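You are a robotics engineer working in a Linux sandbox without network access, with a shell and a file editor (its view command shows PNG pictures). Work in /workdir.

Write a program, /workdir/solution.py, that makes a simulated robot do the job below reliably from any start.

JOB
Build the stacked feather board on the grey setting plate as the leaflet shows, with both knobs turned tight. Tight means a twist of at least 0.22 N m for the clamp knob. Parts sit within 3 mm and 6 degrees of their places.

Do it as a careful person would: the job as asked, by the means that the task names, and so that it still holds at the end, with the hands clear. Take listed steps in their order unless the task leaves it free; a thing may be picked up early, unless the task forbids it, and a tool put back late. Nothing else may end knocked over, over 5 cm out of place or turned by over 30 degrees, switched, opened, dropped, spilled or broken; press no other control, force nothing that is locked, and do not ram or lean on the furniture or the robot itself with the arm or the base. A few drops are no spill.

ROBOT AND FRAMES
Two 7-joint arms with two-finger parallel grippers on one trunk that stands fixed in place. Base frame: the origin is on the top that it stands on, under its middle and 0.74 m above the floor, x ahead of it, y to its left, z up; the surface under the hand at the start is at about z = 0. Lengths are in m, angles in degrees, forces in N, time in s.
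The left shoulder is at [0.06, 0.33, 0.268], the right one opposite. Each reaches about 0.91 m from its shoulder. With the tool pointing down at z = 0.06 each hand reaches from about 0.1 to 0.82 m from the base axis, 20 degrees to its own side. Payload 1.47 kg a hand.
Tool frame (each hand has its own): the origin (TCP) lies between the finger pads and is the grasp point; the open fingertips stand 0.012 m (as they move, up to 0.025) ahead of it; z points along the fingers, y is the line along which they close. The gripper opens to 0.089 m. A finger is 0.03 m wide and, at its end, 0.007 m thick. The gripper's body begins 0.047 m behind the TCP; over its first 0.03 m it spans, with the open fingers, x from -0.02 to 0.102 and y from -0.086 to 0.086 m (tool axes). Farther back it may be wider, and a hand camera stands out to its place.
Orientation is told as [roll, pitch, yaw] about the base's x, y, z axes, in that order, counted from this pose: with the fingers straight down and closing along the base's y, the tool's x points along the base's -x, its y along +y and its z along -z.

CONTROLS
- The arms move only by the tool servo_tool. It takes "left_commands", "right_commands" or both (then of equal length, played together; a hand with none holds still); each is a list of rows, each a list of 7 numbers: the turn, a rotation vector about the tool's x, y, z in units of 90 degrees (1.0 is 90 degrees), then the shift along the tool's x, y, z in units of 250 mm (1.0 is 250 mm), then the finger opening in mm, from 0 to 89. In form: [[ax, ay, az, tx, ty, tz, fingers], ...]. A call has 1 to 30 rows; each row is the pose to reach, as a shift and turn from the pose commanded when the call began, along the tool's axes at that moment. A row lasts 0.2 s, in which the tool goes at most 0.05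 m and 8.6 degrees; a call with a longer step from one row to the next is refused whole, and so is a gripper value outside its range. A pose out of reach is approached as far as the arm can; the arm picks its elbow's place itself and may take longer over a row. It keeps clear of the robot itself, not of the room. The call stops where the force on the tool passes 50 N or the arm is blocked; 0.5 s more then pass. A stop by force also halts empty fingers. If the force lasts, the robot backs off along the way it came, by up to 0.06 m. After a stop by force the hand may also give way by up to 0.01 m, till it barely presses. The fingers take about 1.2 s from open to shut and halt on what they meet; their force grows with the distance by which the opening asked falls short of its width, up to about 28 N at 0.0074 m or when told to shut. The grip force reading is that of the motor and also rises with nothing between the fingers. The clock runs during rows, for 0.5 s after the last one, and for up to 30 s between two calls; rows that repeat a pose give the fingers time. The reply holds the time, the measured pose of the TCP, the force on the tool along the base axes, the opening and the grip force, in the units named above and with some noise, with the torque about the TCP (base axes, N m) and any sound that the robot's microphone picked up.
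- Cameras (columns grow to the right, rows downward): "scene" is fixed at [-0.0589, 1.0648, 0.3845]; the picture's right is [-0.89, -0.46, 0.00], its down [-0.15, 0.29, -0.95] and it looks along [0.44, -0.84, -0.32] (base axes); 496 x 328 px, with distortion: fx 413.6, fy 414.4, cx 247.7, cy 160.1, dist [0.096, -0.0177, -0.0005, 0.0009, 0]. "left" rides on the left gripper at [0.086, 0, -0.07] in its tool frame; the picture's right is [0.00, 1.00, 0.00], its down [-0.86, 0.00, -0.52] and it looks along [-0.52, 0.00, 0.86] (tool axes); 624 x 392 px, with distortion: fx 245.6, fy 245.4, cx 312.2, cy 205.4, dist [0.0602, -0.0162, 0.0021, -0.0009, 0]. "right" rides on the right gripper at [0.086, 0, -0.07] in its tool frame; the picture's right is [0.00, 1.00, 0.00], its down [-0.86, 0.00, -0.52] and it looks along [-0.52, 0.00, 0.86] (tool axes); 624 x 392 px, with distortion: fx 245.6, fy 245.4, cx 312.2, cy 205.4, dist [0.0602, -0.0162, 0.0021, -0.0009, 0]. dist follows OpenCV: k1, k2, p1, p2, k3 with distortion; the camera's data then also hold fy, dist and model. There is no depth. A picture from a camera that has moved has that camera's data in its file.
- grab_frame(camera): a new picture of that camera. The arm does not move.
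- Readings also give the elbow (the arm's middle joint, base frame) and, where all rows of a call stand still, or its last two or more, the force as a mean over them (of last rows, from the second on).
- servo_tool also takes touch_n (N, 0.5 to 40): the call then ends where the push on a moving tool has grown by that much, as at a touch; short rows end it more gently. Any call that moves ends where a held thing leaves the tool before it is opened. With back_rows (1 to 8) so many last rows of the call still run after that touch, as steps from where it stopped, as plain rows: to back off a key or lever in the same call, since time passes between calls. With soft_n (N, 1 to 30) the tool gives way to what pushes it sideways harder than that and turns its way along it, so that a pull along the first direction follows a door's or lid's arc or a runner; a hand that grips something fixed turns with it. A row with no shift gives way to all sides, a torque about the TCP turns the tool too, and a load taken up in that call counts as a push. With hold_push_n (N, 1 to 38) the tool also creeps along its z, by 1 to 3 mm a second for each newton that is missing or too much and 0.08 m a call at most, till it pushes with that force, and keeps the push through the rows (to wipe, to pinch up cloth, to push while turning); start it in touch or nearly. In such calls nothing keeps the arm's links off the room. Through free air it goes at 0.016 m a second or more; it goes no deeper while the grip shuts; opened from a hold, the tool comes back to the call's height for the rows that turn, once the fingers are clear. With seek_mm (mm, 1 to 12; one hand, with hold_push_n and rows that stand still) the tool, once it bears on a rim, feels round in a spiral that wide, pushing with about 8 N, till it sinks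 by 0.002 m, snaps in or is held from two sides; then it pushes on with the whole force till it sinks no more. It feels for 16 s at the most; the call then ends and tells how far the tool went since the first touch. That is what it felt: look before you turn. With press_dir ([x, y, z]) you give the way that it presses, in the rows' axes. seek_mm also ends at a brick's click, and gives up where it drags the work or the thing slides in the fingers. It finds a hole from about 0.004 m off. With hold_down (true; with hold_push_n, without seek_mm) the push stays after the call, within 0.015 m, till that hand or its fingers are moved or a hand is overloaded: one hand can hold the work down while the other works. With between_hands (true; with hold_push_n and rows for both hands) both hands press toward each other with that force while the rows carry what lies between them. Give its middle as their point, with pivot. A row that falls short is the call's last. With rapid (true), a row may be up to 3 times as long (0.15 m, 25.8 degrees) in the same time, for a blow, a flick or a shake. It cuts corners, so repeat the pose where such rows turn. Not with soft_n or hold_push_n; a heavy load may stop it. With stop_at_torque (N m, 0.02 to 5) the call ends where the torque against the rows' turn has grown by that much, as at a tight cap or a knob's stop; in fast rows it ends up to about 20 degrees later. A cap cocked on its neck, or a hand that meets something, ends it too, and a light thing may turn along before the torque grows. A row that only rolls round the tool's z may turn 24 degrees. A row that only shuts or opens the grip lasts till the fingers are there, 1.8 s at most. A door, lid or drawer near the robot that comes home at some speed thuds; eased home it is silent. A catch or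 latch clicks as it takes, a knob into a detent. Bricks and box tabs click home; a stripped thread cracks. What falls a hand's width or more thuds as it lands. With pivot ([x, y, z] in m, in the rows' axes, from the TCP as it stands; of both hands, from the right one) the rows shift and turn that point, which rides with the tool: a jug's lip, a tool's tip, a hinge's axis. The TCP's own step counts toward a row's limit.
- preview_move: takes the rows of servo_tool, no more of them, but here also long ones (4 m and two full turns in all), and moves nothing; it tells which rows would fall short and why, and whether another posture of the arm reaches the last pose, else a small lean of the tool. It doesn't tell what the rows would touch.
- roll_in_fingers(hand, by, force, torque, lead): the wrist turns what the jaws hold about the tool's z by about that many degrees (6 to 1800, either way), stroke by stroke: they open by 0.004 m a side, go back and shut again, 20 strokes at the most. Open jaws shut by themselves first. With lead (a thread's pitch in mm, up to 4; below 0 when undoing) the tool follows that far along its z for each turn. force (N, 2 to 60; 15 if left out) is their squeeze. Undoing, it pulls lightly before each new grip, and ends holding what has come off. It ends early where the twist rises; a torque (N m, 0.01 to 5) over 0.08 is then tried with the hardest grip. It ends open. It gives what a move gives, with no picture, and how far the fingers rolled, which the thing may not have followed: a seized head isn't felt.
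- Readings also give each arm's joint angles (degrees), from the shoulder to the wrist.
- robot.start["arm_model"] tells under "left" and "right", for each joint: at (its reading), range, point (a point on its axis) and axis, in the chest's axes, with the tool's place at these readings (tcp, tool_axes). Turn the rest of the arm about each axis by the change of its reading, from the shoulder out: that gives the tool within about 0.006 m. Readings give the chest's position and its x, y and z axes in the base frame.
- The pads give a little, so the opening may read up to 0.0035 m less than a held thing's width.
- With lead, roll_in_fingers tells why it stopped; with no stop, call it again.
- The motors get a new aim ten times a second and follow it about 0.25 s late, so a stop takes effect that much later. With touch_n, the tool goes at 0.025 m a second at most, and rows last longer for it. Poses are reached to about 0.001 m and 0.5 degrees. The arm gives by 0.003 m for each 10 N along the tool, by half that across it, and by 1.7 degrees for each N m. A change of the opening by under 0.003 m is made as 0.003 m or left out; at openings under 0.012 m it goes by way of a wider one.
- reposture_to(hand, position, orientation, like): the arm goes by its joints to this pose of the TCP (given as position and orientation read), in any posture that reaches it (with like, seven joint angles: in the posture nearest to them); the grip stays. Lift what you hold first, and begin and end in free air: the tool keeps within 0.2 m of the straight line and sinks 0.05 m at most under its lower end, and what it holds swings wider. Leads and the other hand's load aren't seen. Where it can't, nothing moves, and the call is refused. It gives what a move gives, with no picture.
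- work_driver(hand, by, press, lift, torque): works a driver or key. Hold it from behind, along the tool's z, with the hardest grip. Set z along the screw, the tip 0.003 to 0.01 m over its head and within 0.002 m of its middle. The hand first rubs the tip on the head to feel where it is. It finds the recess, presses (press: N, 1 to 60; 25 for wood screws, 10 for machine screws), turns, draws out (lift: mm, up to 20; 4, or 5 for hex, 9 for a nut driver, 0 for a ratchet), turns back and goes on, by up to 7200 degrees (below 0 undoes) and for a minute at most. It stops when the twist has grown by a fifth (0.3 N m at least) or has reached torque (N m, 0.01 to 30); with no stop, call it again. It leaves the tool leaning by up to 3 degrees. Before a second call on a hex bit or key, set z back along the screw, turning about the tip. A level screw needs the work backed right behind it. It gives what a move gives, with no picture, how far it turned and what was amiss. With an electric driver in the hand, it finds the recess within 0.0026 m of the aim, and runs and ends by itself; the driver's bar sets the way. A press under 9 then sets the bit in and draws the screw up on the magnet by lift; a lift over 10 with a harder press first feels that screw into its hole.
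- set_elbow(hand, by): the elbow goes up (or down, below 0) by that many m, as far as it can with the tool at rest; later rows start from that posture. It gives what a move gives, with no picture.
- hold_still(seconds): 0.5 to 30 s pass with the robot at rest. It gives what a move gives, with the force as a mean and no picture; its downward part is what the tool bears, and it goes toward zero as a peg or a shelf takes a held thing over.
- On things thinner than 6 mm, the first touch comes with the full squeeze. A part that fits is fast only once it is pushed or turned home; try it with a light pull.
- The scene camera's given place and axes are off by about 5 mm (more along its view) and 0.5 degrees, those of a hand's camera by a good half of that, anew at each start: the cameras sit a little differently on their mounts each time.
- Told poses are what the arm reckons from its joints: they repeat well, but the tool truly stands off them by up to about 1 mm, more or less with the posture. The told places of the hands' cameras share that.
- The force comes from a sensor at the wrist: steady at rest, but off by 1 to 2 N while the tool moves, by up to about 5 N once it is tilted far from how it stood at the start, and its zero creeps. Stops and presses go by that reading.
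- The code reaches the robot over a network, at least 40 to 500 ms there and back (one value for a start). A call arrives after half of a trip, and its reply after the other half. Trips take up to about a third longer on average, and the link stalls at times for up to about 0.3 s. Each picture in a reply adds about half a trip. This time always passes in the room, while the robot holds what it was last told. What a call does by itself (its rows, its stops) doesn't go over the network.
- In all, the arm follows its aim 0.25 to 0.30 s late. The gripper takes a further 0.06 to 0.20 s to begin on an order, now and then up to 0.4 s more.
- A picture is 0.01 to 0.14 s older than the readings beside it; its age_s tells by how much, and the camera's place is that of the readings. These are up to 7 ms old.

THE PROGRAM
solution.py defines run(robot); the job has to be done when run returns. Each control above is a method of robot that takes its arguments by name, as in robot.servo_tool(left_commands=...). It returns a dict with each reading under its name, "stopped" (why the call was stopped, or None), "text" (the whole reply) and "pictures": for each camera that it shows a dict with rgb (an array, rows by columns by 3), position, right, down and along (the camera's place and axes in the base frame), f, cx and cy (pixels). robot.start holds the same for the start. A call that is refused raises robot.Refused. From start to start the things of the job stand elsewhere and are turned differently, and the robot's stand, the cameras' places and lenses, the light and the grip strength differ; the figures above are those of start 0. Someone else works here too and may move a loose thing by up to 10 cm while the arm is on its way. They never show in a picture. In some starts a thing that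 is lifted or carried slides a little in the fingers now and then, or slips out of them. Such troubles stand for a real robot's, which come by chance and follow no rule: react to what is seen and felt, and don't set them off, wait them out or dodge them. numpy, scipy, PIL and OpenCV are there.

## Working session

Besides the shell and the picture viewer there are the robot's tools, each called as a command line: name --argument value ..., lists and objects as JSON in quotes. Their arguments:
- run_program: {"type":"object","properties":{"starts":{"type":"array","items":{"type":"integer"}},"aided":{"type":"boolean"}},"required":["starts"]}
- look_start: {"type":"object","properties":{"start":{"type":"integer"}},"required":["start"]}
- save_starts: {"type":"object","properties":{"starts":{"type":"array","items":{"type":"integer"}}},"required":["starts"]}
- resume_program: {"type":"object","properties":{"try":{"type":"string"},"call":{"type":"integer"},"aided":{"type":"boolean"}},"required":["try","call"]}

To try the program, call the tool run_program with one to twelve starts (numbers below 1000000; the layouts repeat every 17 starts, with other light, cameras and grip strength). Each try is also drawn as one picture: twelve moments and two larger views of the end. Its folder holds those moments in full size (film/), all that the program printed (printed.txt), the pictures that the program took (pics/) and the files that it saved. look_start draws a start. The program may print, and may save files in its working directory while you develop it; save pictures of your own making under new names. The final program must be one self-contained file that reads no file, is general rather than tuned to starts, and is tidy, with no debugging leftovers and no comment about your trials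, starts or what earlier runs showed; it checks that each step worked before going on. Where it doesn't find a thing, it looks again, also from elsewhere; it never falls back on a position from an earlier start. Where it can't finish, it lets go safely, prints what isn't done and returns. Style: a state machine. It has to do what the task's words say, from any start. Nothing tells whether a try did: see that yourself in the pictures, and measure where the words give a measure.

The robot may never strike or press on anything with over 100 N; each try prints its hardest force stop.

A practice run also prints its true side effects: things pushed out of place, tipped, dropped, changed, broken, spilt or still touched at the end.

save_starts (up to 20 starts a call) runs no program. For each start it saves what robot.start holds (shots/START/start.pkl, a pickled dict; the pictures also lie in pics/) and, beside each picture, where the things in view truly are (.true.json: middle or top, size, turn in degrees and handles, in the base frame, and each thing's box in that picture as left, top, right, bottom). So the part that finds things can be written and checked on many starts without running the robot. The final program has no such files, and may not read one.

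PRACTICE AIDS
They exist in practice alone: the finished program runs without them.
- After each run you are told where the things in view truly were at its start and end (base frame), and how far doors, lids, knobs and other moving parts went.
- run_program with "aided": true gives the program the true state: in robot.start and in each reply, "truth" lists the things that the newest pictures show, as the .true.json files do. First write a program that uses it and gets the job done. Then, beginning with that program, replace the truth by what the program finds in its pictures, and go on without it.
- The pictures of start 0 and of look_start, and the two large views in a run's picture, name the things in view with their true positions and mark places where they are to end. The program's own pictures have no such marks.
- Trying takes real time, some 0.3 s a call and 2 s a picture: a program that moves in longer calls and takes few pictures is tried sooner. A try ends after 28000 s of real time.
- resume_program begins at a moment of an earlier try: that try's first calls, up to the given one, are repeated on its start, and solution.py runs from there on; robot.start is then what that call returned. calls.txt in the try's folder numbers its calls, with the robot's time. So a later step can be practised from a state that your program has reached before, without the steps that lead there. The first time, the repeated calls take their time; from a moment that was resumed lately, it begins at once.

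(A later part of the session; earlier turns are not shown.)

```bash
cd /workdir; cat src/f_plan.py; cat build.py; cat dev/debug.py
```

```text
# ------------------------------------------------------------------ ways to hold the parts

HOVER = 0.17


class Hold:
    """The fingertips at x, y, z (mm) of a part, the tool leaning about the line along which they close.

    z is the height of the tips' lower corners; `by_corner` puts these over x, y, not the tips' middles.
    `frame` is the tool's pose on the part, `landing` its pose over the place where the part is put down.
    In a hold that is not `exact` the part may turn as the jaws shut, and prove narrower than `width`."""

    def __init__(self, x, y, z, yaw, width, lean, cost=0.0, by_corner=False, spare=16):
        tip = flat(x * MM, y * MM, z * MM, yaw) @ DOWN @ pose(turn=(0, lean, 0))
        corner = tip[:3, 0] * -0.015 * np.sign(lean)
        self.frame = pose(-corner * (by_corner, by_corner, 1)) @ tip @ pose((0, 0, -tip_reach(width)))
        self.width, self.opening, self.cost = width, width + spare, cost + abs(lean) / 10
        self.landing, self.exact = self.frame, True

    def turned(self, yaw):
        """The same hold from another side of a part that looks alike from there."""
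        hold = copy.copy(self)
        hold.frame = flat(0, 0, 0, yaw) @ self.frame
        return hold

    def clears(self, boxes):
        """Whether the open fingers come down past the part's own bulk."""
        return all(Solids(boxes).gap(carried(raised(self.frame, height), hand_balls(self.opening))) > 0.003
                   for height in (0, 0.006, 0.012))


def knob_holds(leans):
    """Each jaw lies on one lobe, which puts the knob's axis midway between them."""
    return [Hold(0, 0, 9, yaw, 41, lean) for yaw in range(0, 360, 36) for lean in leans]


def rail_holds(xs, leans):
    return [Hold(x, y, 5.5, yaw, width, lean, cost + abs(x) / 20) for y, width, cost in ((-32.5, 33, 0), (37, 22, 0.3))
            for yaw in (0, 180) for x in xs for lean in leans]


def feather_holds(leans):
    """By the tail, by the head, from end to end, and aslant over the tail, which swings into line as the jaws shut."""
    return [hold for turn, lean in itertools.product((0, 180), leans) for hold in (
        Hold(-12.25, -23.2, 2.5, 60 + turn, 7.8, lean), Hold(0, 12.4, 2.5, 75 + turn, 15.7, lean, 1, by_corner=True),
        Hold(-7, -12.1, 2.5, 150 + turn, 58.5, lean, 3, by_corner=abs(lean) > 20, spare=10),
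        *[Hold(-13.3, -25, 2.5, 60 + turn + skew, 7.8, lean, 5, spare=34) for skew in (35, -35)])
        if hold.clears(FEATHER.bulk)]


LEANS = (0, 15, -15, 28, -28, 40, -40, 50, -50)
FITTING_HOLDS = {  # holds in which a part can be fitted
    BAR: [Hold(-25, 0, 4, 0, 19, 0), Hold(25, 0, 4, 180, 19, 0)],
    BODY: rail_holds((0, -15, 15), (0,)),
    FEATHER: [Hold(-12.25, -23.2, 2, 240, 7.8, 0), Hold(-13.25, -24.9, 2, 240, 7.8, -12, 2)],
    SPACER: [Hold(0, 0, 10, yaw, 28, 0) for yaw in range(0, 360, 30)],
    KNOB: knob_holds((0,)),
}
SHIFTING_HOLDS = {  # holds in which a part can be put elsewhere on the table
    BAR: [Hold(side * 25, 0, 2, 90 + side * 90, 19, lean) for side in (1, -1) for lean in (0, 12)] + [
        Hold(x, 0, 60, yaw, 8, lean, 4) for x in STUD_X for yaw in (90, 270) for lean in LEANS[:7]],
    BODY: rail_holds((0, -25, 25), LEANS[:5]),
    FEATHER: feather_holds(LEANS),
    SPACER: [Hold(0, 0, 6, yaw, 28, lean) for yaw in range(0, 360, 30) for lean in LEANS],
    KNOB: knob_holds(LEANS),
}


# Where a fallen part can be gripped: a point (mm) and a direction in its own frame, its width there, how steep
# that direction may lie, and through how many degrees the part may be left to topple when it is put down.
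Grip = collections.namedtuple("Grip", "point across width slope topple", defaults=(0.45, 0))
GRIPS = {
    BAR: [Grip((0, 0, 4.5), UP, 9), Grip((0, 0, 4.5), (0, 1, 0), 19),
          *[Grip((x, 0, 36), (1, 0, 0), 8) for x in STUD_X]],
    BODY: [Grip((0, 37, 9.5), (0, 1, 0), 22), Grip((0, -32.5, 9.5), (0, 1, 0), 33)],
    FEATHER: [Grip((0, 6, 8), UP, 16, topple=67), Grip((-13, -24.5, 8), UP, 16, topple=67),
              Grip((-12.25, -23.2, 8), (0.866, -0.5, 0), 7.8), Grip((-7, -12.1, 8), (0.5, 0.866, 0), 58.5, 0.1)],
    SPACER: [Grip((0, 0, 14), UP, 28), Grip((-9, 0, 14), UP, 28),
             *[Grip((0, 0, 14), flat(0, 0, 0, yaw)[:3, 0], 28, 0.14) for yaw in range(0, 180, 15)]],
    KNOB: [Grip(apply(flat(0, 0, 0, yaw), (6.8, 0, 18)), flat(0, 0, 0, yaw)[:3, 1], 41, 0.3)
           for yaw in range(0, 360, 72)],
}
# How the fingers take a grip: their depth below it, offset along it and spare opening (mm), and the cost of that.
BITES = ((12, 0, 16, 0), (2, 0, 10, 8), (2, 9, 10, 10), (2, -9, 10, 10))
MOST_TILT = 52


def upright(shape, T):
    return (abs(T[2, 2]) if shape is SPACER else T[2, 2]) > 0.99


def fallen_holds(part):
    """For each rest into which one swing of the hand brings a fallen part: its pose there, and the holds.

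    The hand swings about the line along which the jaws close, so that neither finger gets under the part."""
    skin, holds = SKINS[part.shape][:, :3], []
    floor = part.floor / MM
    sides = range(0, 360, KNOB.period) if part.shape is KNOB and part.pose[2, 2] < -0.95 else [0]
    for grip, turn, lean, (depth, aside, spare, cost) in itertools.product(
            GRIPS[part.shape], (90, -90), (*LEANS, 58), BITES):
        (x, y, z), axis = apply(part.pose, np.array(grip.point) * MM) / MM, part.pose[:3, :3] @ grip.across
        if abs(axis[2]) < grip.slope:
            tips, yaw = max(floor + 2, z - depth), np.degrees(np.arctan2(axis[1], axis[0])) + turn
            hold = Hold(x - aside * axis[1], y + aside * axis[0], tips, yaw, grip.width, lean, cost,
                        by_corner=z - tips < 10, spare=spare)
            if hold.clears(part.boxes()):
                hold.frame = inv(part.pose) @ hold.frame
                holds.append((grip, hold))
    for rest in RESTS[part.shape]:
        lying, fitting = swing(rest, -UP), []
        lying[2, 3] = -apply(lying, skin)[:, 2].min()
        for grip, hold in holds:
            tool, hold = lying @ hold.frame, copy.copy(hold)
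            back = turn_of(swing(tool[:3, 2], -UP))
            short = max(0, norm(back) - MOST_TILT)
            if short <= grip.topple and abs(tool[2, 1]) < 0.45:
                released = pose(turn=back * short / (short + MOST_TILT)) @ lying
                released = raised(released, -apply(released, skin)[:, 2].min())
                balls = carried(released @ hold.frame, hand_balls(hold.width))
                fall = max(0, (1.25 * balls[:, 3] - balls[:, 2]).max())
                hold.landing = raised(released, fall) @ hold.frame
                hold.cost += (tilt_of(hold.landing) + 2 * short) / 10 + fall / 0.005 + abs(tool[2, 1]) * 10
                fitting += [hold.turned(side) for side in sides]
        if fitting:
            yield lying, fitting


def pinches(part, lying):
    """Holds near the top of a part, across whatever the jaws meet there, to put it down as it now lies."""
    skin, holds = SKINS[part.shape], []
    points, normals = apply(part.pose, skin[:, :3]) / MM, skin[:, 3:] @ part.pose[:3, :3].T
    for depth, yaw, aside in itertools.product((5, 9, 13), range(0, 360, 15), (0, 9, -9)):
        z = max(points[:, 2].max() - depth, part.floor / MM + 2)
        above = points[:, 2] > z
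        axes = flat(*points[above].mean(0), yaw) @ flat(aside, 0)
        along, across, _ = apply(inv(axes), points).T
        met = above & (np.abs(along) < 15)
        ends = np.array([across[met].min(initial=99), across[met].max(initial=-99)])
        if 5 < ends[1] - ends[0] < 64:
            square = min((side * normals[met & (np.abs(across - end) < 1.5)] @ axes[:3, 1]).max()
                         for side, end in zip((-1, 1), ends))
            cost = np.ptp(ends) / 8 + (13 - depth) / 2 + abs(aside) / 3 + 20 * (1 - square)
            for lean in LEANS[:7]:
                hold = Hold(*apply(axes, (0, ends.mean(), 0))[:2], z, yaw, round(np.ptp(ends)), lean, cost, True, 12)
                hold.frame, hold.exact = inv(part.pose) @ hold.frame, False
                hold.landing = lying @ hold.frame
                holds.append(hold)
    return holds


def load_balls(shape, in_hand):
    """A held part as balls in the tool's frame."""
    corners = np.array(list(itertools.product((-1, 0, 1), (-1, 1), (-1, 1))))
    return np.vstack([np.column_stack([apply(in_hand @ T, corners * half), np.full(len(corners), rounding + 0.008)])
                      for T, half, rounding in shape.bulk])


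# ------------------------------------------------------------------ planning moves

# A way down to a goal: the pose and joint angles above it, the least gap on the way, and whether
# the arm has to fold up, swing its elbow or turn its wrist so far that it may fall short.
Reach = collections.namedtuple("Reach", "goal hover joints gap strained")


class Planner:
    """Finds postures and routes for one arm among given boxes."""

    def __init__(self, chain, boxes):
        self.chain, self.room, self.room_and_foot = chain, Solids(boxes), Solids(boxes + chain.column(22))

    def hand_gap(self, T, balls):
        balls = carried(T, balls)
        above_table = (balls[:, 2] - balls[:, 3])[balls[:, 3] > 0.01].min()
        return min(self.room_and_foot.gap(balls), above_table)

    def links_clear(self, joints):
        return self.chain.allows(joints) and self.room.gap(self.chain.balls(joints)[1]) > 0.005

    def stance(self, goal, above=()):
        """Joint angles at the last of the poses `above`, from which the tool can go through them to the goal.

        Also tells whether that strains the arm."""
        for swing in (0, 15, -15, 30, -30, 45, -45):
            joints = low = self.chain.posture(goal, swing)
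            for T in above:
                joints = self.chain.follow(joints, T) if self.links_clear(joints) else None
            if self.links_clear(joints):
                return joints, low[3] > 175 or abs(swing) > 15 or abs(joints[2]) > 60 or abs(joints[4]) > 80
        return None, True

    def reach(self, goal, opening, least=0.003):
        """A straight way down to the goal with the fingers at this opening, or None."""
        height = max(HOVER - goal[2, 3], 0.06)
        gap = min(self.hand_gap(raised(goal, share * height), hand_balls(opening))
                  for share in (0, 0.05, 0.1, 0.2, 0.35, 0.5, 0.75, 1))
        above = [raised(goal, share * height) for share in (0.25, 0.5, 0.75, 1)]
        joints, strained = self.stance(goal, above) if gap > least else (None, True)
        return None if joints is None else Reach(goal, above[-1], joints, gap, strained)

    def retreat(self, T, balls):
        """A pose high in the middle of the arm's reach to which the hand has a straight way from T, or None."""
        out = T[:2, 3] - self.chain.base
        back = flat(*self.chain.base + 0.36 * out / norm(out), 0.35, yaw_of(T @ DOWN)) @ DOWN
        change, least = inv(T) @ back, min(0.02, self.hand_gap(T, balls)) - 0.004
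        clear = all(self.hand_gap(T @ pose(share * change[:3, 3], share * turn_of(change)), balls) > least
                    for share in np.linspace(0, 1, 15))
        return back if clear and norm(change[:3, 3]) > 0.03 else None

    def route(self, start, end, balls, detours):
        """The joint angles to stop at on a clear way from start to end with at least so many detours, or None."""
        def drawn_in(joints):
            T = self.chain.forward(joints)[0]
            out = T[:2, 3] - self.chain.base
            bearing = np.clip(np.arctan2(out[1], out[0]), -1.1, 1.1)
            place = self.chain.base + 0.34 * np.array([np.cos(bearing), np.sin(bearing)])
            return self.chain.follow(joints, flat(*place, 0.27, yaw_of(T @ DOWN)) @ DOWN, 0)

        def gap(joints):
            T, links = self.chain.balls(joints)
            return min(self.hand_gap(T, balls), self.room.gap(links))

        least = min(0.02, gap(start), gap(end)) - 0.004
        for via in ([], [(start + end) / 2], [start], [end], [start, end]):
            stops = [start, *map(drawn_in, via), end]
            if len(via) >= detours and all(map(self.chain.allows, stops[1:-1])) and all(
                    gap(joints) > least for a, b in zip(stops, stops[1:]) for joints in np.linspace(a, b, 20)):
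                return [stop for a, b in zip(stops, stops[1:])
                        for stop in np.linspace(a, b, 2 + int(abs(a[0] - b[0]) / 75))[1:]]
        return None
"""build.py final | dev [stop=N] [resume=RUN:CALL] [state=NAME] [extra=FILE]"""
import glob,sys,base64,zlib,os
src=''.join(open(f).read() for f in sorted(glob.glob('/workdir/src/[a-z]_*.py')))
opt=dict(a.split('=') for a in sys.argv[2:])
if sys.argv[1]=='final':
    src=''.join(l for l in src.splitlines(True) if not l.rstrip().endswith('#dbg'))
else:
    if 'stop' in opt: src+=f"\nSTOP_AT={opt['stop']}\n"
    if 'cap' in opt: src+=f"\nCAP={opt['cap']}\n"
    if 'state' in opt: src+=f"\nRESUME_STATE={opt['state']!r}\n"
    if 'resume' in opt:
        r,c=opt['resume'].split(':'); f=min(glob.glob(f"/workdir/runs/{r}*/state_{c}.pkl"),key=len)
        src+='\nRESUME=%r\n'%base64.b64encode(zlib.compress(open(f,'rb').read(),9)).decode()
    src+=open('/workdir/dev/debug.py').read()
    if 'extra' in opt: src+=open(opt['extra']).read()
open('/workdir/solution.py','w').write(src); compile(src,'solution.py','exec'); print(len(src.splitlines()),'lines')


import pickle, os, sys, traceback
np.set_printoptions(precision=2, suppress=True, linewidth=200)
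CALLS = [0]; SAVED = []; STOP_AT = globals().get('STOP_AT')
SHAPES = {s.name: s for s in (PLATE, BAR, BODY, FEATHER, SPACER, KNOB)}
Shape.__reduce__ = lambda s: (shape_named, (s.name,))
def shape_named(n): return SHAPES[n]
class Counting:
    def __init__(s, r): s.r = r; s.start = r.start; s.Refused = r.Refused; s.last = r.start; s.truth = None
    def __getattr__(s, n):
        f = getattr(s.r, n)
        def g(**k):
            out = f(**k)
            CALLS[0] += 1
            if 't' in out: s.last = out
            if out.get('truth'): s.truth = out['truth']
            return out
        return g
class P(pickle.Pickler):
    def persistent_id(s, o):
        if isinstance(o, Counting): return 'robot'
        if isinstance(o, Shape): return 'shape:' + o.name
        if isinstance(o, type) and globals().get(o.__name__) is o and o.__module__ == Job.__module__: return 'class:' + o.__name__
def debug_state(job, state):
    n = state.__name__
    if n in ('choose', 'line_up', 'start_thread') or n.startswith('recover'):
        if n != 'line_up': print(f'[{n} call {CALLS[0]} t {job.robot.last["t"]:.0f}]')
        v = job.views; job.views = []
        with open(f'state_{CALLS[0]}.pkl', 'wb') as f: P(f).dump((job, n, CALLS[0]))
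        job.views = v
    if CALLS[0] > globals().get('CAP', 1500): raise SystemExit
    if STOP_AT and n == 'choose' and len(job.placed) >= STOP_AT: raise SystemExit
def debug_save(job, view, tag, **more):
    SAVED.append(dict(tag=tag, call=CALLS[0], step=STEPS.index(job.step) if job.step else -1, rgb=view.rgb.astype(np.uint8), focal=view.focal, centre=view.centre, dist=view.dist, tool=view.tool, mount=view.mount.copy(), gap=job.plan.arm.gap if job.plan else 89,
        in_hand=job.in_hand, target=job.plan.target if job.plan else None, built=[(p.shape.name, p.pose) for p in job.bench.built], loose=[(p.shape.name, p.pose) for p in job.bench.loose], plate=job.plate, truth=job.robot.truth, **more))
def debug_look(job, arm, tag, **more):
    debug_save(job, arm.look(), tag, shape=job.plan.part.shape.name, **more)
def run(robot):
    robot = Counting(robot)
    sys.stdout = open('log.txt', 'w', buffering=1)
    try:
        if globals().get('RESUME'):
            class U(pickle.Unpickler):
                def persistent_load(s, k): return robot if k == 'robot' else SHAPES[k[6:]] if k.startswith('shape:') else globals()[k[6:]]
            import io, base64, zlib
            job, n, CALLS[0] = U(io.BytesIO(zlib.decompress(base64.b64decode(RESUME)))).load()
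            job.run(getattr(job, globals().get('RESUME_STATE') or n))
        else:
            job = Job(robot); job.run(job.seek_plate)
    except SystemExit: pass
    except Exception: traceback.print_exc(file=sys.stdout)
    pickle.dump(SAVED, open('views.pkl', 'wb'))
    sys.stdout = sys.__stdout__
```

```bash
cd /workdir; python build.py dev cap=60; awk 'length>120 && !/#dbg$/' src/*.py
```

```text
2161 lines
```

run_program --starts '[102,261,16,204]' --aided true

```text
start 102: the program ran to its end; ended at 7 s after 4 calls; force stops 0; side effects: none; picture: runs/051_start102/film.png
truly, at the start (base frame, m): mitre bar middle [0.441, 0.225, 0.045], turned -91.0 degrees; feather board body middle [0.232, 0.51, 0.01], turned -99.0 degrees; feather middle [0.392, -0.022, 0.008], turned 152.0 degrees; feather middle [0.503, 0.154, 0.008], turned -108.0 degrees; feather middle [0.339, 0.053, 0.008], turned -179.0 degrees; feather middle [0.188, 0.163, 0.008], turned -107.0 degrees; feather board body middle [0.433, 0.463, 0.01], turned 103.0 degrees; feather middle [0.417, 0.066, 0.008], turned -73.0 degrees; feather middle [0.187, 0.038, 0.008], turned 179.0 degrees; feather middle [0.27, -0.006, 0.008], turned 37.0 degrees; feather middle [0.498, -0.102, 0.008], turned 166.0 degrees; spacer middle [0.224, 0.242, 0.014], turned -171.0 degrees; spacer middle [0.488, 0.292, 0.014], turned -143.0 degrees; clamp knob middle [0.324, -0.211, 0.013], turned 79.0 degrees; clamp knob middle [0.614, -0.189, 0.013], turned 53.0 degrees; feather board leaflet middle [0.644, 0.22, 0.133], turned -90.0 degrees
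truly, at the end (base frame, m): mitre bar middle [0.441, 0.225, 0.045], turned -91.0 degrees; feather board body middle [0.232, 0.51, 0.01], turned -99.0 degrees; feather middle [0.392, -0.022, 0.008], turned 152.0 degrees; feather middle [0.503, 0.154, 0.008], turned -108.0 degrees; feather middle [0.339, 0.053, 0.008], turned -179.0 degrees; feather middle [0.137, -0.213, 0.008], turned 116.0 degrees; feather middle [0.188, 0.163, 0.008], turned -107.0 degrees; feather board body middle [0.433, 0.463, 0.01], turned 103.0 degrees; feather middle [0.055, -0.098, 0.008], turned 60.0 degrees; feather middle [0.417, 0.066, 0.008], turned -73.0 degrees; feather middle [0.187, 0.038, 0.008], turned 179.0 degrees; feather middle [0.27, -0.006, 0.008], turned 37.0 degrees; feather middle [0.498, -0.102, 0.008], turned 166.0 degrees; spacer middle [0.224, 0.242, 0.014], turned -171.0 degrees; spacer middle [0.488, 0.292, 0.014], turned -143.0 degrees; clamp knob middle [0.324, -0.211, 0.013], turned 79.0 degrees

start 261: the program ran to its end; ended at 7 s after 4 calls; force stops 0; side effects: none; picture: runs/051_start261/film.png
truly, at the start (base frame, m): mitre bar middle [0.425, 0.271, 0.045], turned -100.0 degrees; feather board body middle [0.153, 0.487, 0.01], turned -89.0 degrees; feather middle [0.246, -0.027, 0.008], turned -52.0 degrees; feather middle [0.136, 0.143, 0.008], turned 115.0 degrees; feather middle [0.184, -0.096, 0.008], turned -89.0 degrees; feather middle [0.265, 0.055, 0.008], turned -176.0 degrees; feather middle [0.546, -0.08, 0.008], turned -93.0 degrees; feather board body middle [0.361, 0.497, 0.01], turned 106.0 degrees; feather middle [0.168, 0.293, 0.008], turned -50.0 degrees; feather middle [0.142, 0.077, 0.008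], turned -2.0 degrees; feather middle [0.381, -0.007, 0.008], turned -175.0 degrees; feather middle [0.266, -0.112, 0.008], turned -150.0 degrees; feather middle [0.325, -0.224, 0.008], turned 34.0 degrees; spacer middle [0.424, 0.119, 0.014], turned 169.0 degrees; clamp knob middle [0.367, 0.083, 0.013], turned -35.0 degrees; clamp knob middle [0.368, -0.145, 0.013], turned -39.0 degrees
truly, at the end (base frame, m): mitre bar middle [0.425, 0.271, 0.045], turned -100.0 degrees; feather board body middle [0.153, 0.487, 0.01], turned -89.0 degrees; feather middle [0.246, -0.027, 0.008], turned -52.0 degrees; feather middle [0.136, 0.143, 0.008], turned 115.0 degrees; feather middle [0.184, -0.096, 0.008], turned -89.0 degrees; feather middle [0.265, 0.055, 0.008], turned -176.0 degrees; feather middle [0.546, -0.08, 0.008], turned -93.0 degrees; feather board body middle [0.361, 0.497, 0.01], turned 106.0 degrees; feather middle [0.168, 0.293, 0.008], turned -50.0 degrees; feather middle [0.142, 0.077, 0.008], turned -2.0 degrees; feather middle [0.381, -0.007, 0.008], turned -175.0 degrees; feather middle [0.266, -0.112, 0.008], turned -150.0 degrees; feather middle [0.325, -0.224, 0.008], turned 34.0 degrees; spacer middle [0.424, 0.119, 0.014], turned 169.0 degrees; spacer middle [0.091, -0.032, 0.014], turned -123.0 degrees; clamp knob middle [0.367, 0.083, 0.013], turned -35.0 degrees

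start 16: the program ran to its end; ended at 114 s after 73 calls; force stops 0; side effects: fb feather is still touched; picture: runs/051_start16/film.png
truly, at the start (base frame, m): mitre bar middle [0.453, 0.276, 0.045], turned -89.0 degrees; feather board body middle [0.147, 0.568, 0.01], turned -99.0 degrees; feather middle [0.296, 0.089, 0.008], turned 148.0 degrees; feather middle [0.211, -0.185, 0.008], turned -131.0 degrees; feather middle [0.45, 0.051, 0.008], turned 134.0 degrees; feather middle [0.408, -0.052, 0.008], turned 55.0 degrees; feather board body middle [0.336, 0.535, 0.01], turned 59.0 degrees; feather middle [0.5, 0.337, 0.008], turned 178.0 degrees; feather middle [0.217, 0.038, 0.008], turned -162.0 degrees; feather middle [0.21, 0.233, 0.008], turned 96.0 degrees; feather middle [0.511, -0.041, 0.008], turned 3.0 degrees; feather middle [0.099, -0.019, 0.008], turned -71.0 degrees; spacer middle [0.391, -0.223, 0.014], turned -133.0 degrees; spacer middle [0.303, -0.08, 0.014], turned 7.0 degrees; clamp knob middle [0.331, 0.017, 0.013], turned 111.0 degrees; clamp knob middle [0.408, 0.13, 0.013], turned 103.0 degrees
truly, at the end (base frame, m): mitre bar middle [0.453, 0.276, 0.045], turned -89.0 degrees; feather board body middle [0.147, 0.568, 0.01], turned -99.0 degrees; feather middle [0.296, 0.089, 0.008], turned 148.0 degrees; feather middle [0.191, 0.356, 0.15], turned 44.0 degrees; feather middle [0.211, -0.185, 0.008], turned -131.0 degrees; feather middle [0.45, 0.051, 0.008], turned 134.0 degrees; feather middle [0.408, -0.052, 0.008], turned 55.0 degrees; feather middle [0.5, 0.337, 0.008], turned 178.0 degrees; feather middle [0.217, 0.038, 0.008], turned -162.0 degrees; feather middle [0.21, 0.233, 0.008],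 turned 96.0 degrees; feather middle [0.511, -0.041, 0.008], turned 3.0 degrees; feather middle [0.099, -0.019, 0.008], turned -71.0 degrees; spacer middle [0.391, -0.223, 0.014], turned -133.0 degrees; spacer middle [0.303, -0.08, 0.014], turned 7.0 degrees; clamp knob middle [0.331, 0.017, 0.013], turned 111.0 degrees; clamp knob middle [0.408, 0.13, 0.013], turned 103.0 degrees

start 204: the program ran to its end; ended at 123 s after 61 calls; force stops 0; side effects: fb bar is still touched; picture: runs/051_start204/film.png
truly, at the start (base frame, m): mitre bar middle [0.441, 0.225, 0.045], turned -91.0 degrees; feather board body middle [0.232, 0.51, 0.01], turned -99.0 degrees; feather middle [0.392, -0.022, 0.008], turned 152.0 degrees; feather middle [0.503, 0.154, 0.008], turned -108.0 degrees; feather middle [0.339, 0.053, 0.008], turned -179.0 degrees; feather middle [0.137, -0.213, 0.008], turned 116.0 degrees; feather middle [0.188, 0.163, 0.008], turned -107.0 degrees; feather board body middle [0.433, 0.463, 0.01], turned 103.0 degrees; feather middle [0.417, 0.066, 0.008], turned -73.0 degrees; feather middle [0.187, 0.038, 0.008], turned 179.0 degrees; feather middle [0.27, -0.007, 0.008], turned 37.0 degrees; feather middle [0.498, -0.103, 0.008], turned 166.0 degrees; spacer middle [0.224, 0.242, 0.014], turned -171.0 degrees; spacer middle [0.488, 0.291, 0.014], turned -143.0 degrees; clamp knob middle [0.324, -0.211, 0.013], turned 79.0 degrees; clamp knob middle [0.614, -0.189, 0.013], turned 53.0 degrees
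truly, at the end (base frame, m): mitre bar middle [0.35, 0.221, 0.06], turned -90.0 degrees; feather board body middle [0.232, 0.51, 0.01], turned -99.0 degrees; feather middle [0.392, -0.022, 0.008], turned 152.0 degrees; feather middle [0.503, 0.154, 0.008], turned -108.0 degrees; feather middle [0.339, 0.053, 0.008], turned -179.0 degrees; feather middle [0.137, -0.213, 0.008], turned 116.0 degrees; feather middle [0.188, 0.163, 0.008], turned -107.0 degrees; feather board body middle [0.433, 0.463, 0.01], turned 103.0 degrees; feather middle [0.417, 0.066, 0.008], turned -73.0 degrees; feather middle [0.187, 0.038, 0.008], turned 179.0 degrees; feather middle [0.27, -0.007, 0.008], turned 37.0 degrees; spacer middle [0.224, 0.242, 0.014], turned -171.0 degrees; spacer middle [0.488, 0.291, 0.014], turned -143.0 degrees; clamp knob middle [0.324, -0.211, 0.013], turned 79.0 degrees; feather board leaflet middle [0.644, 0.22, 0.133], turned -90.0 degrees
```

```bash
cd /workdir; for s in 102 261; do cat runs/051_start$s/log.txt; cat runs/051_start$s/calls.txt | cut -c1-400; done; head -30 runs/051_start16/log.txt
```

```text
   retreat left [0.53 0.37 0.25] [0.42 0.36 0.35]
seek_plate: the setting plate is not in sight
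Not done: mitre bar, body, feather, feather, feather, feather, feather, spacer, spacer, body, feather, feather, feather, feather, feather, knob, knob
1 2.4 s reposture_to
2 4.8 s reposture_to
3 5.0 s preview_move
4 7.2 s servo_tool
   retreat left [0.51 0.39 0.26] [0.42 0.37 0.35]
seek_plate: the setting plate is not in sight
Not done: mitre bar, body, feather, feather, feather, feather, feather, spacer, spacer, body, feather, feather, feather, feather, feather, knob, knob
1 2.2 s reposture_to
2 4.4 s reposture_to
3 4.5 s preview_move
4 6.5 s servo_tool
   retreat left [0.44 0.38 0.25] [0.42 0.38 0.35]
calibrated left 9 [ 87.13   2.75 -68.88] [334.76 269.63] -90.04 0.98
calibrated right 5 [ 85.48   0.65 -71.19] [334.76 269.65] -89.96 0.98
{'mitre bar': 1, 'body': 2, 'feather': 10, 'spacer': 2, 'knob': 2}
[choose call 39 t 66]
   None  feather [189. 369.] left [ -28.  -52.  -44.  168.    6.   87. -126.] gap 6 lean 50 50  
   refused left [-14. -27.  -1. 135.  -0.  71. -32.] [array([-15., -27.,  -0., 135.,  -0.,  71., -32.]), array([ -28.,  -52.,  -44.,  168.,    6.,   87., -126.])]
   refused left [-30. -27.  -1. 136.  -0.  71. -71.] [array([-32., -27.,  -0., 135.,  -0.,  71., -71.]), array([ -28.,  -52.,  -44.,  168.,    6.,   87., -126.])]
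   refused left [-13. -27.  -1. 136.  -0.  71. -90.] [array([-32., -27.,  -0., 135.,  -0.,  71., -71.]), array([-14., -27.,  -0., 135.,  -0.,  71., -89.]), array([ -28.,  -52.,  -44.,  168.,    6.,   87., -126.])]
   retreat left [0.39 0.41 0.27] [0.41 0.42 0.35]
   refused left [-13. -23.  -1. 119.  -0.  84. -89.] [array([ -28.,  -52.,  -44.,  168.,    6.,   87., -126.])]
   refused left [ -32.  -27.   -2.  136.   -1.   71. -102.] [array([ -34.,  -27.,   -0.,  135.,   -0.,   71., -103.]), array([ -28.,  -52.,  -44.,  168.,    6.,   87., -126.])]
   refused left [-14. -27.  -0. 136.  -0.  71. -89.] [array([ -34.,  -27.,   -0.,  135.,   -0.,   71., -103.]), array([-14., -27.,  -0., 135.,  -0.,  71., -89.]), array([ -28.,  -52.,  -44.,  168.,    6.,   87., -126.])]
approach: the left arm has no clear route
[recover call 52 t 98]
[choose call 55 t 99]
   None  feather [189. 370.] left [-13. -42.  -0. 161.   1.  89.   2.] gap 22 lean 28 28  
   close [-0.15  0.13] 0.1 1.00 0.98
   gap 58.3 58.5 True [-0.34 -0.15  0.3 ]
```

```bash
cd /workdir; cat src/d_arm.py
```

```text
# ------------------------------------------------------------------ keeping clear
# Things in the room are rounded boxes (see block); what moves is rows of balls: x, y, z, radius.

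class Solids:
    def __init__(self, boxes):
        frames = np.array([inv(T) for T, _, _ in boxes])
        self.turns, self.shifts = frames[:, :3, :3], frames[:, :3, 3:]
        self.halves = np.array([half for _, half, _ in boxes])[..., None]
        self.roundings = np.array([rounding for _, _, rounding in boxes])[:, None]

    def gaps(self, balls):
        outside = np.maximum(np.abs(self.turns @ balls[:, :3].T + self.shifts) - self.halves, 0)
        return (np.sqrt((outside ** 2).sum(1)) - self.roundings).min(0) - balls[:, 3]

    def gap(self, balls):
        return self.gaps(balls).min()

    def meet(self, start, rays, lengths):
        """Which rays meet a box before they end."""
        start, rays = self.turns @ start[:, None] + self.shifts, self.turns @ rays.T + 1e-12
        walls = [(side * (self.halves + self.roundings[..., None]) - start) / rays for side in (1, -1)]
        return (np.maximum(np.minimum(*walls).max(1), 0) < np.minimum(np.maximum(*walls).min(1), lengths)).any(0)


def carried(T, balls):
    return np.column_stack([apply(T, balls[:, :3]), balls[:, 3]])


@functools.lru_cache(None)
def hand_balls(opening):
    """The hand in the tool's frame at an opening in mm."""
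    half, tip = opening / 2, tip_reach(opening) / MM
    balls = [(0, 0, -140, 42), (94, 0, -86, 20), (72, 0, -98, 14), (50, 0, -108, 14), (-45, 0, -105, 20)]
    for side in (1, -1):
        balls += [(x, side * (half + 3.5), tip - z, 3.5) for x in (-11.5, -6, 0, 6, 11.5) for z in (3.5, 9)]
        balls += [(x, side * (half + 6.5), tip - z, 6.5) for x in (-8.5, 0, 8.5) for z in (18.5, 28, 38)]
        balls += [(0, side * (half + 18), tip - 52, 18), (0, side * (36 + half * 0.7), -52, 19),
                  (0, side * 24, -77, 32), (0, side * 22, -110, 38)]
    return np.array(balls) * MM


# ------------------------------------------------------------------ the arms

TRUNK = block(0, 0, 135, 0, 0, 270, 0, 38)


class Fault(Exception):
    """Something did not go as planned; the state machine decides what follows."""


class OutOfReach(Fault):
    """An arm cannot get where a plan wants it."""


class Chain:
    """An arm's kinematics."""

    MARGIN = np.array([10, 8, 10, 3, 10, 8, 7])

    def __init__(self, start, hand):
        model, chest = start["arm_model"][hand], np.array(start["chest position"])
        self.rest, self.limits = np.array(model["at"]), np.array(model["range"])
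        self.points = np.array(model["point"]) + chest
        self.axes = np.array(model["axis"]) / norm(model["axis"])[:, None]
        self.tool = pose(model["tcp"] + chest,
                         Rotation.from_matrix(np.transpose(model["tool_axes"])).as_rotvec(degrees=True))
        self.base, self.wrist_sense = self.points[0, :2], np.sign(self.axes[6] @ self.tool[:3, 2])

    def forward(self, joints):
        """The tool's frame, and a point on each joint's axis and its direction."""
        T, points, axes = np.eye(4), [], []
        for point, axis, angle in zip(self.points, self.axes, joints - self.rest):
            points.append(T[:3, :3] @ point + T[:3, 3])
            axes.append(T[:3, :3] @ axis)
            step = pose(turn=axis * angle)
            step[:3, 3] = point - step[:3, :3] @ point
            T = T @ step
        return T @ self.tool, np.array(points), np.array(axes)

    def follow(self, joints, goal, swing=None):
        """The nearest joint angles that reach the goal; swing tilts the elbow's axis by so many degrees."""
        for _ in range(30):
            T, points, axes = self.forward(joints)
            error = np.r_[goal[:3, 3] - T[:3, 3], 0.3 * np.radians(turn_of(goal @ inv(T)))]
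            slope = np.vstack([np.cross(axes, T[:3, 3] - points).T, 0.3 * axes.T])
            if swing is not None:
                error = np.r_[error, 0.2 * (np.sin(np.radians(swing)) - axes[3, 2])]
                slope = np.vstack([slope, 0.2 * np.cross(axes, axes[3])[:, 2] * (np.arange(7) < 3)])
            if norm(error) < 3e-4:
                return joints
            step = np.degrees(slope.T @ np.linalg.solve(slope @ slope.T + 2e-4 * np.eye(len(error)), error))
            joints = joints + step * min(1, 20 / np.abs(step).max())
        return None

    def posture(self, goal, swing):
        """Joint angles for the goal with the elbow up, or None."""
        wrist = apply(goal, (0, 0, -0.2))[:2] - self.base
        far = norm(wrist)
        if not 0.13 < far < 0.73:
            return None
        joints = np.array([np.degrees(np.arctan2(wrist[1], wrist[0])) * self.axes[0, 2],
                           130 * (far - 0.35), 0, 205 - 190 * far, 0, 45, 0])
        T, _, axes = self.forward(joints)
        joints[6] = np.degrees(np.arctan2(np.cross(T[:3, 0], goal[:3, 0]) @ axes[6], T[:3, 0] @ goal[:3, 0]))
        joints = self.follow(joints, goal, swing)
        if joints is not None:
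            joints[::2] = wrap(joints[::2])
        return joints if self.allows(joints) else None

    def allows(self, joints):
        return joints is not None and np.all((joints > self.limits[:, 0] + self.MARGIN)
                                             & (joints < self.limits[:, 1] - self.MARGIN))

    def balls(self, joints):
        """The tool's frame, and the links from the shoulder to the wrist as balls."""
        T, points, axes = self.forward(joints)
        forearm = axes[4] * (axes[4] @ (points[4] - points[3]))
        middles = [*np.linspace(points[1], points[2], 5), points[3],
                   *np.linspace(points[4] - forearm, points[4], 5), apply(T, (0, 0, -0.21))]
        return T, np.column_stack([middles, [0.07] * 6 + [0.055] * 6])

    def column(self, margin=0):
        """The arm's foot, with its flange."""
        x, y = self.base / MM
        return [block(x, y, 135, 0, 0, 270, 0, 52 + margin), block(x, y, 4, 0, 0, 0, 0, 30)] + [
            block(x, y, 4, 110, 44, 0, yaw, 5) for yaw in (0, 45, 90, 135)]


class Arm:
    """One arm: its latest readings, the pose it was told to take, and its ways of moving."""

    def __init__(self, robot, hand):
        self.robot, self.hand = robot, hand
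        self.chain = Chain(robot.start, hand)
        self.read(robot.start)
        self.aim, self.opening = self.pose, 89.0
        self.told_mount = inv(self.pose) @ camera_frame(robot.start["pictures"][hand])
        self.mount = self.told_mount.copy()

    def read(self, reply):
        def value(name):
            return np.array(reply[f"{self.hand}_{name}"], float)

        turn = Rotation.from_euler("xyz", value("orientation"), degrees=True).as_rotvec(degrees=True)
        self.pose = pose(value("position"), turn) @ DOWN
        self.joints, self.gap, self.moment = value("joint angles"), value("opening") / MM, value("moment")
        self.force = value("mean force" if f"{self.hand}_mean force" in reply else "ft_force")
        self.stopped, self.text = reply["stopped"], reply.get("text", "")

    def view_of(self, picture):
        tool = camera_frame(picture) @ inv(self.told_mount)
        tool[:3, 3] = self.pose[:3, 3]
        return View(picture, tool, self.mount, self.gap)

    def look(self):
        return self.view_of(self.robot.grab_frame(camera=self.hand)["pictures"][self.hand])

    def rows(self, poses):
        steps = [inv(self.aim) @ T for T in poses]
        return {self.hand + "_commands": [np.r_[turn_of(step) / 90, step[:3, 3] / 0.25, self.opening].tolist()
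                                          for step in steps]}

    def servo(self, poses, **options):
        self.read(self.robot.servo_tool(**self.rows(poses), **options))
        off = inv(poses[-1]) @ self.pose
        short = "out of reach" in self.text and (norm(off[:3, 3]) > 0.003 or norm(turn_of(off)) > 3)
        self.aim = self.pose if self.stopped or short or "hold_push_n" in options else poses[-1]
        if short and not self.stopped:
            print(self.text[self.text.find("out of reach"):][:200].replace("\n", " "))  #dbg
            raise OutOfReach(f"the {self.hand} hand fell short")

    def line(self, goal, step):
        change = inv(self.aim) @ goal
        shift, turn = change[:3, 3], turn_of(change)
        count = int(np.ceil(max(norm(shift) / step, norm(turn) / 7, 1)))
        return [self.aim @ pose(shift * k / count, turn * k / count) for k in range(1, count + 1)]

    def glide(self, goal, step=0.02):
        """Goes straight to the goal through free air."""
        poses = self.line(goal, step)
        for first in range(0, len(poses), 30):
            self.servo(poses[first:first + 30])
            if self.stopped:
                raise Fault(f"the {self.hand} hand was stopped ({self.stopped})")

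    def rise(self, height):
        """Goes straight up; where the arm cannot, it steps toward the middle of its reach and goes on."""
        for _ in range(8):
            with contextlib.suppress(OutOfReach):
                return self.glide(raised(self.aim, max(height - self.aim[2, 3], 0)))
            out = self.aim[:2, 3] - self.chain.base
            self.glide(flat(*out / norm(out) * np.copysign(0.008, 0.4 - norm(out))) @ self.aim)
        raise OutOfReach(f"the {self.hand} hand cannot get up")

    def feel(self, goal, force, step=0.004):
        """Goes straight toward the goal till it meets something; says whether it did."""
        way = [self.aim] + self.line(goal, 0.0002)
        self.servo(self.line(goal, max(step, norm(goal[:3, 3] - self.aim[:3, 3]) / 29)), touch_n=force)
        if self.stopped and "row's line" in self.stopped:
            self.aim = min(way, key=lambda T: norm(T[:3, 3] - self.pose[:3, 3]))
        return bool(self.stopped)

    def miss(self, goal, point):
        """How far a point of the tool's frame lies from where the goal would have it."""
        return apply(self.pose, point) - apply(goal, point)

    def settle(self, goal, point, tolerance):
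        """Comes down to the goal from a little above, again and again, till the point is where it should be.

        Says whether the tool met something."""
        for attempt in range(8):
            aim = goal if attempt == 0 else pose(-0.5 * self.miss(goal, point)) @ self.aim
            self.servo([raised(aim, height * MM) for height in (5, 5, 3.3, 1.6, 0)], touch_n=6)
            if self.stopped or norm(self.miss(goal, point)[:2]) < tolerance:
                break
        return bool(self.stopped)

    def twist(self, axis, angle, step, lead, **options):
        """Turns clockwise about an upright axis, sinking by `lead` for each turn."""
        self.servo([flat(*axis, -lead * a / 360, -a) @ flat(*-axis) @ self.aim
                    for a in np.linspace(0, angle, int(np.ceil(angle / step)) + 1)[1:]], **options)

    def roll(self, angle):
        """Rolls the empty hand about its own axis."""
        self.servo([self.aim @ pose(turn=(0, 0, a)) for a in np.linspace(0, angle, int(abs(angle) / 20) + 2)[1:]])

    def can_glide(self, goal):
        return "fall short" not in self.robot.preview_move(**self.rows(self.line(goal, 0.03)))["text"]

    def can_reach(self, goal):
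        text = self.robot.preview_move(**self.rows([goal]))["text"]  #dbg
        print("   preview", text[:260]) if "no clear posture" in text else 0  #dbg
        return "no clear posture" not in self.robot.preview_move(**self.rows([goal]))["text"]

    def set_fingers(self, opening):
        self.opening = float(opening)
        self.servo([self.aim] * 2)

    def reposture(self, joints, goal):
        angles = Rotation.from_matrix((goal @ DOWN)[:3, :3]).as_euler("xyz", degrees=True)
        self.read(self.robot.reposture_to(hand=self.hand, position=goal[:3, 3].tolist(),
                                          orientation=angles.tolist(), like=joints.tolist()))
        self.aim = self.pose if self.stopped else goal
        if self.stopped:
            raise Fault(f"the {self.hand} arm was stopped ({self.stopped})")
```

```bash
cd /workdir; ls runs/051_start102 runs/051_start102/*/ | head -40; cat /tmp/t3.py; ls shots | tr '\n' ' '
```

```text
runs/051_start102:
calls.txt
film
film.png
log.txt
pics
printed.txt
solution.py
views.pkl

runs/051_start102/film/:
00_0s.png
01_0s.png
02_0s.png
03_7s.png
04_7s.png
05_7s.png
06_7s.png
07_7s.png
08_7s.png
09_7s.png
10_7s.png
11_7s.png

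runs/051_start102/pics/:
000_left.json
000_left.png
000_right.json
000_right.png
000_scene.json
000_scene.png
exec(open('/workdir/dev/lib.py').read())
class Sim:
    class Refused(Exception): pass
    def __init__(s,start): s.start=start
rows=[]
for k in list(range(17))+[102]+list(range(200,280)):
    s=load(f'/workdir/shots/{k}/start.pkl'); j=Job(Sim(s)); L,R=j.arms; j0=[a.joints.copy() for a in j.arms]
    log=[]
    def rp(arm):
        def f(q,goal): arm.joints=q; arm.pose=arm.aim=goal; log.append(arm.hand[0])
        return f
    for a in j.arms: a.reposture=rp(a); a.look=lambda: 1
    try: j.park(R); pr='ok'
    except Fault: pr='NOPARK'
    ok=j.look_from(L,0.3,0.17,0.26,0)
    rows.append((s['left_position'],s['right_position']))
    if pr!='ok' or not ok or len(log)>4 or max(abs(j0[0][2]),abs(j0[1][2]))>62 or max(s['left_position'][0],s['right_position'][0])>0.5: print(k,pr,ok,''.join(log),s['left_position'],j0[0].round(),s['right_position'],j0[1].round())
rows=np.array(rows); print(rows.min(0),rows.max(0))
0 1 10 102 11 12 13 14 15 16 2 200 201 202 203 204 205 206 207 208 209 210 211 212 213 214 215 216 217 218 219 220 221 222 223 224 225 226 227 228 229 230 231 232 233 234 235 236 237 238 239 240 241 242 243 244 245 246 247 248 249 250 251 252 253 254 255 256 257 258 259 260 261 262 263 264 265 266 267 268 269 270 271 272 273 274 275 276 277 278 279 3 4 5 6 7 8 9 
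```

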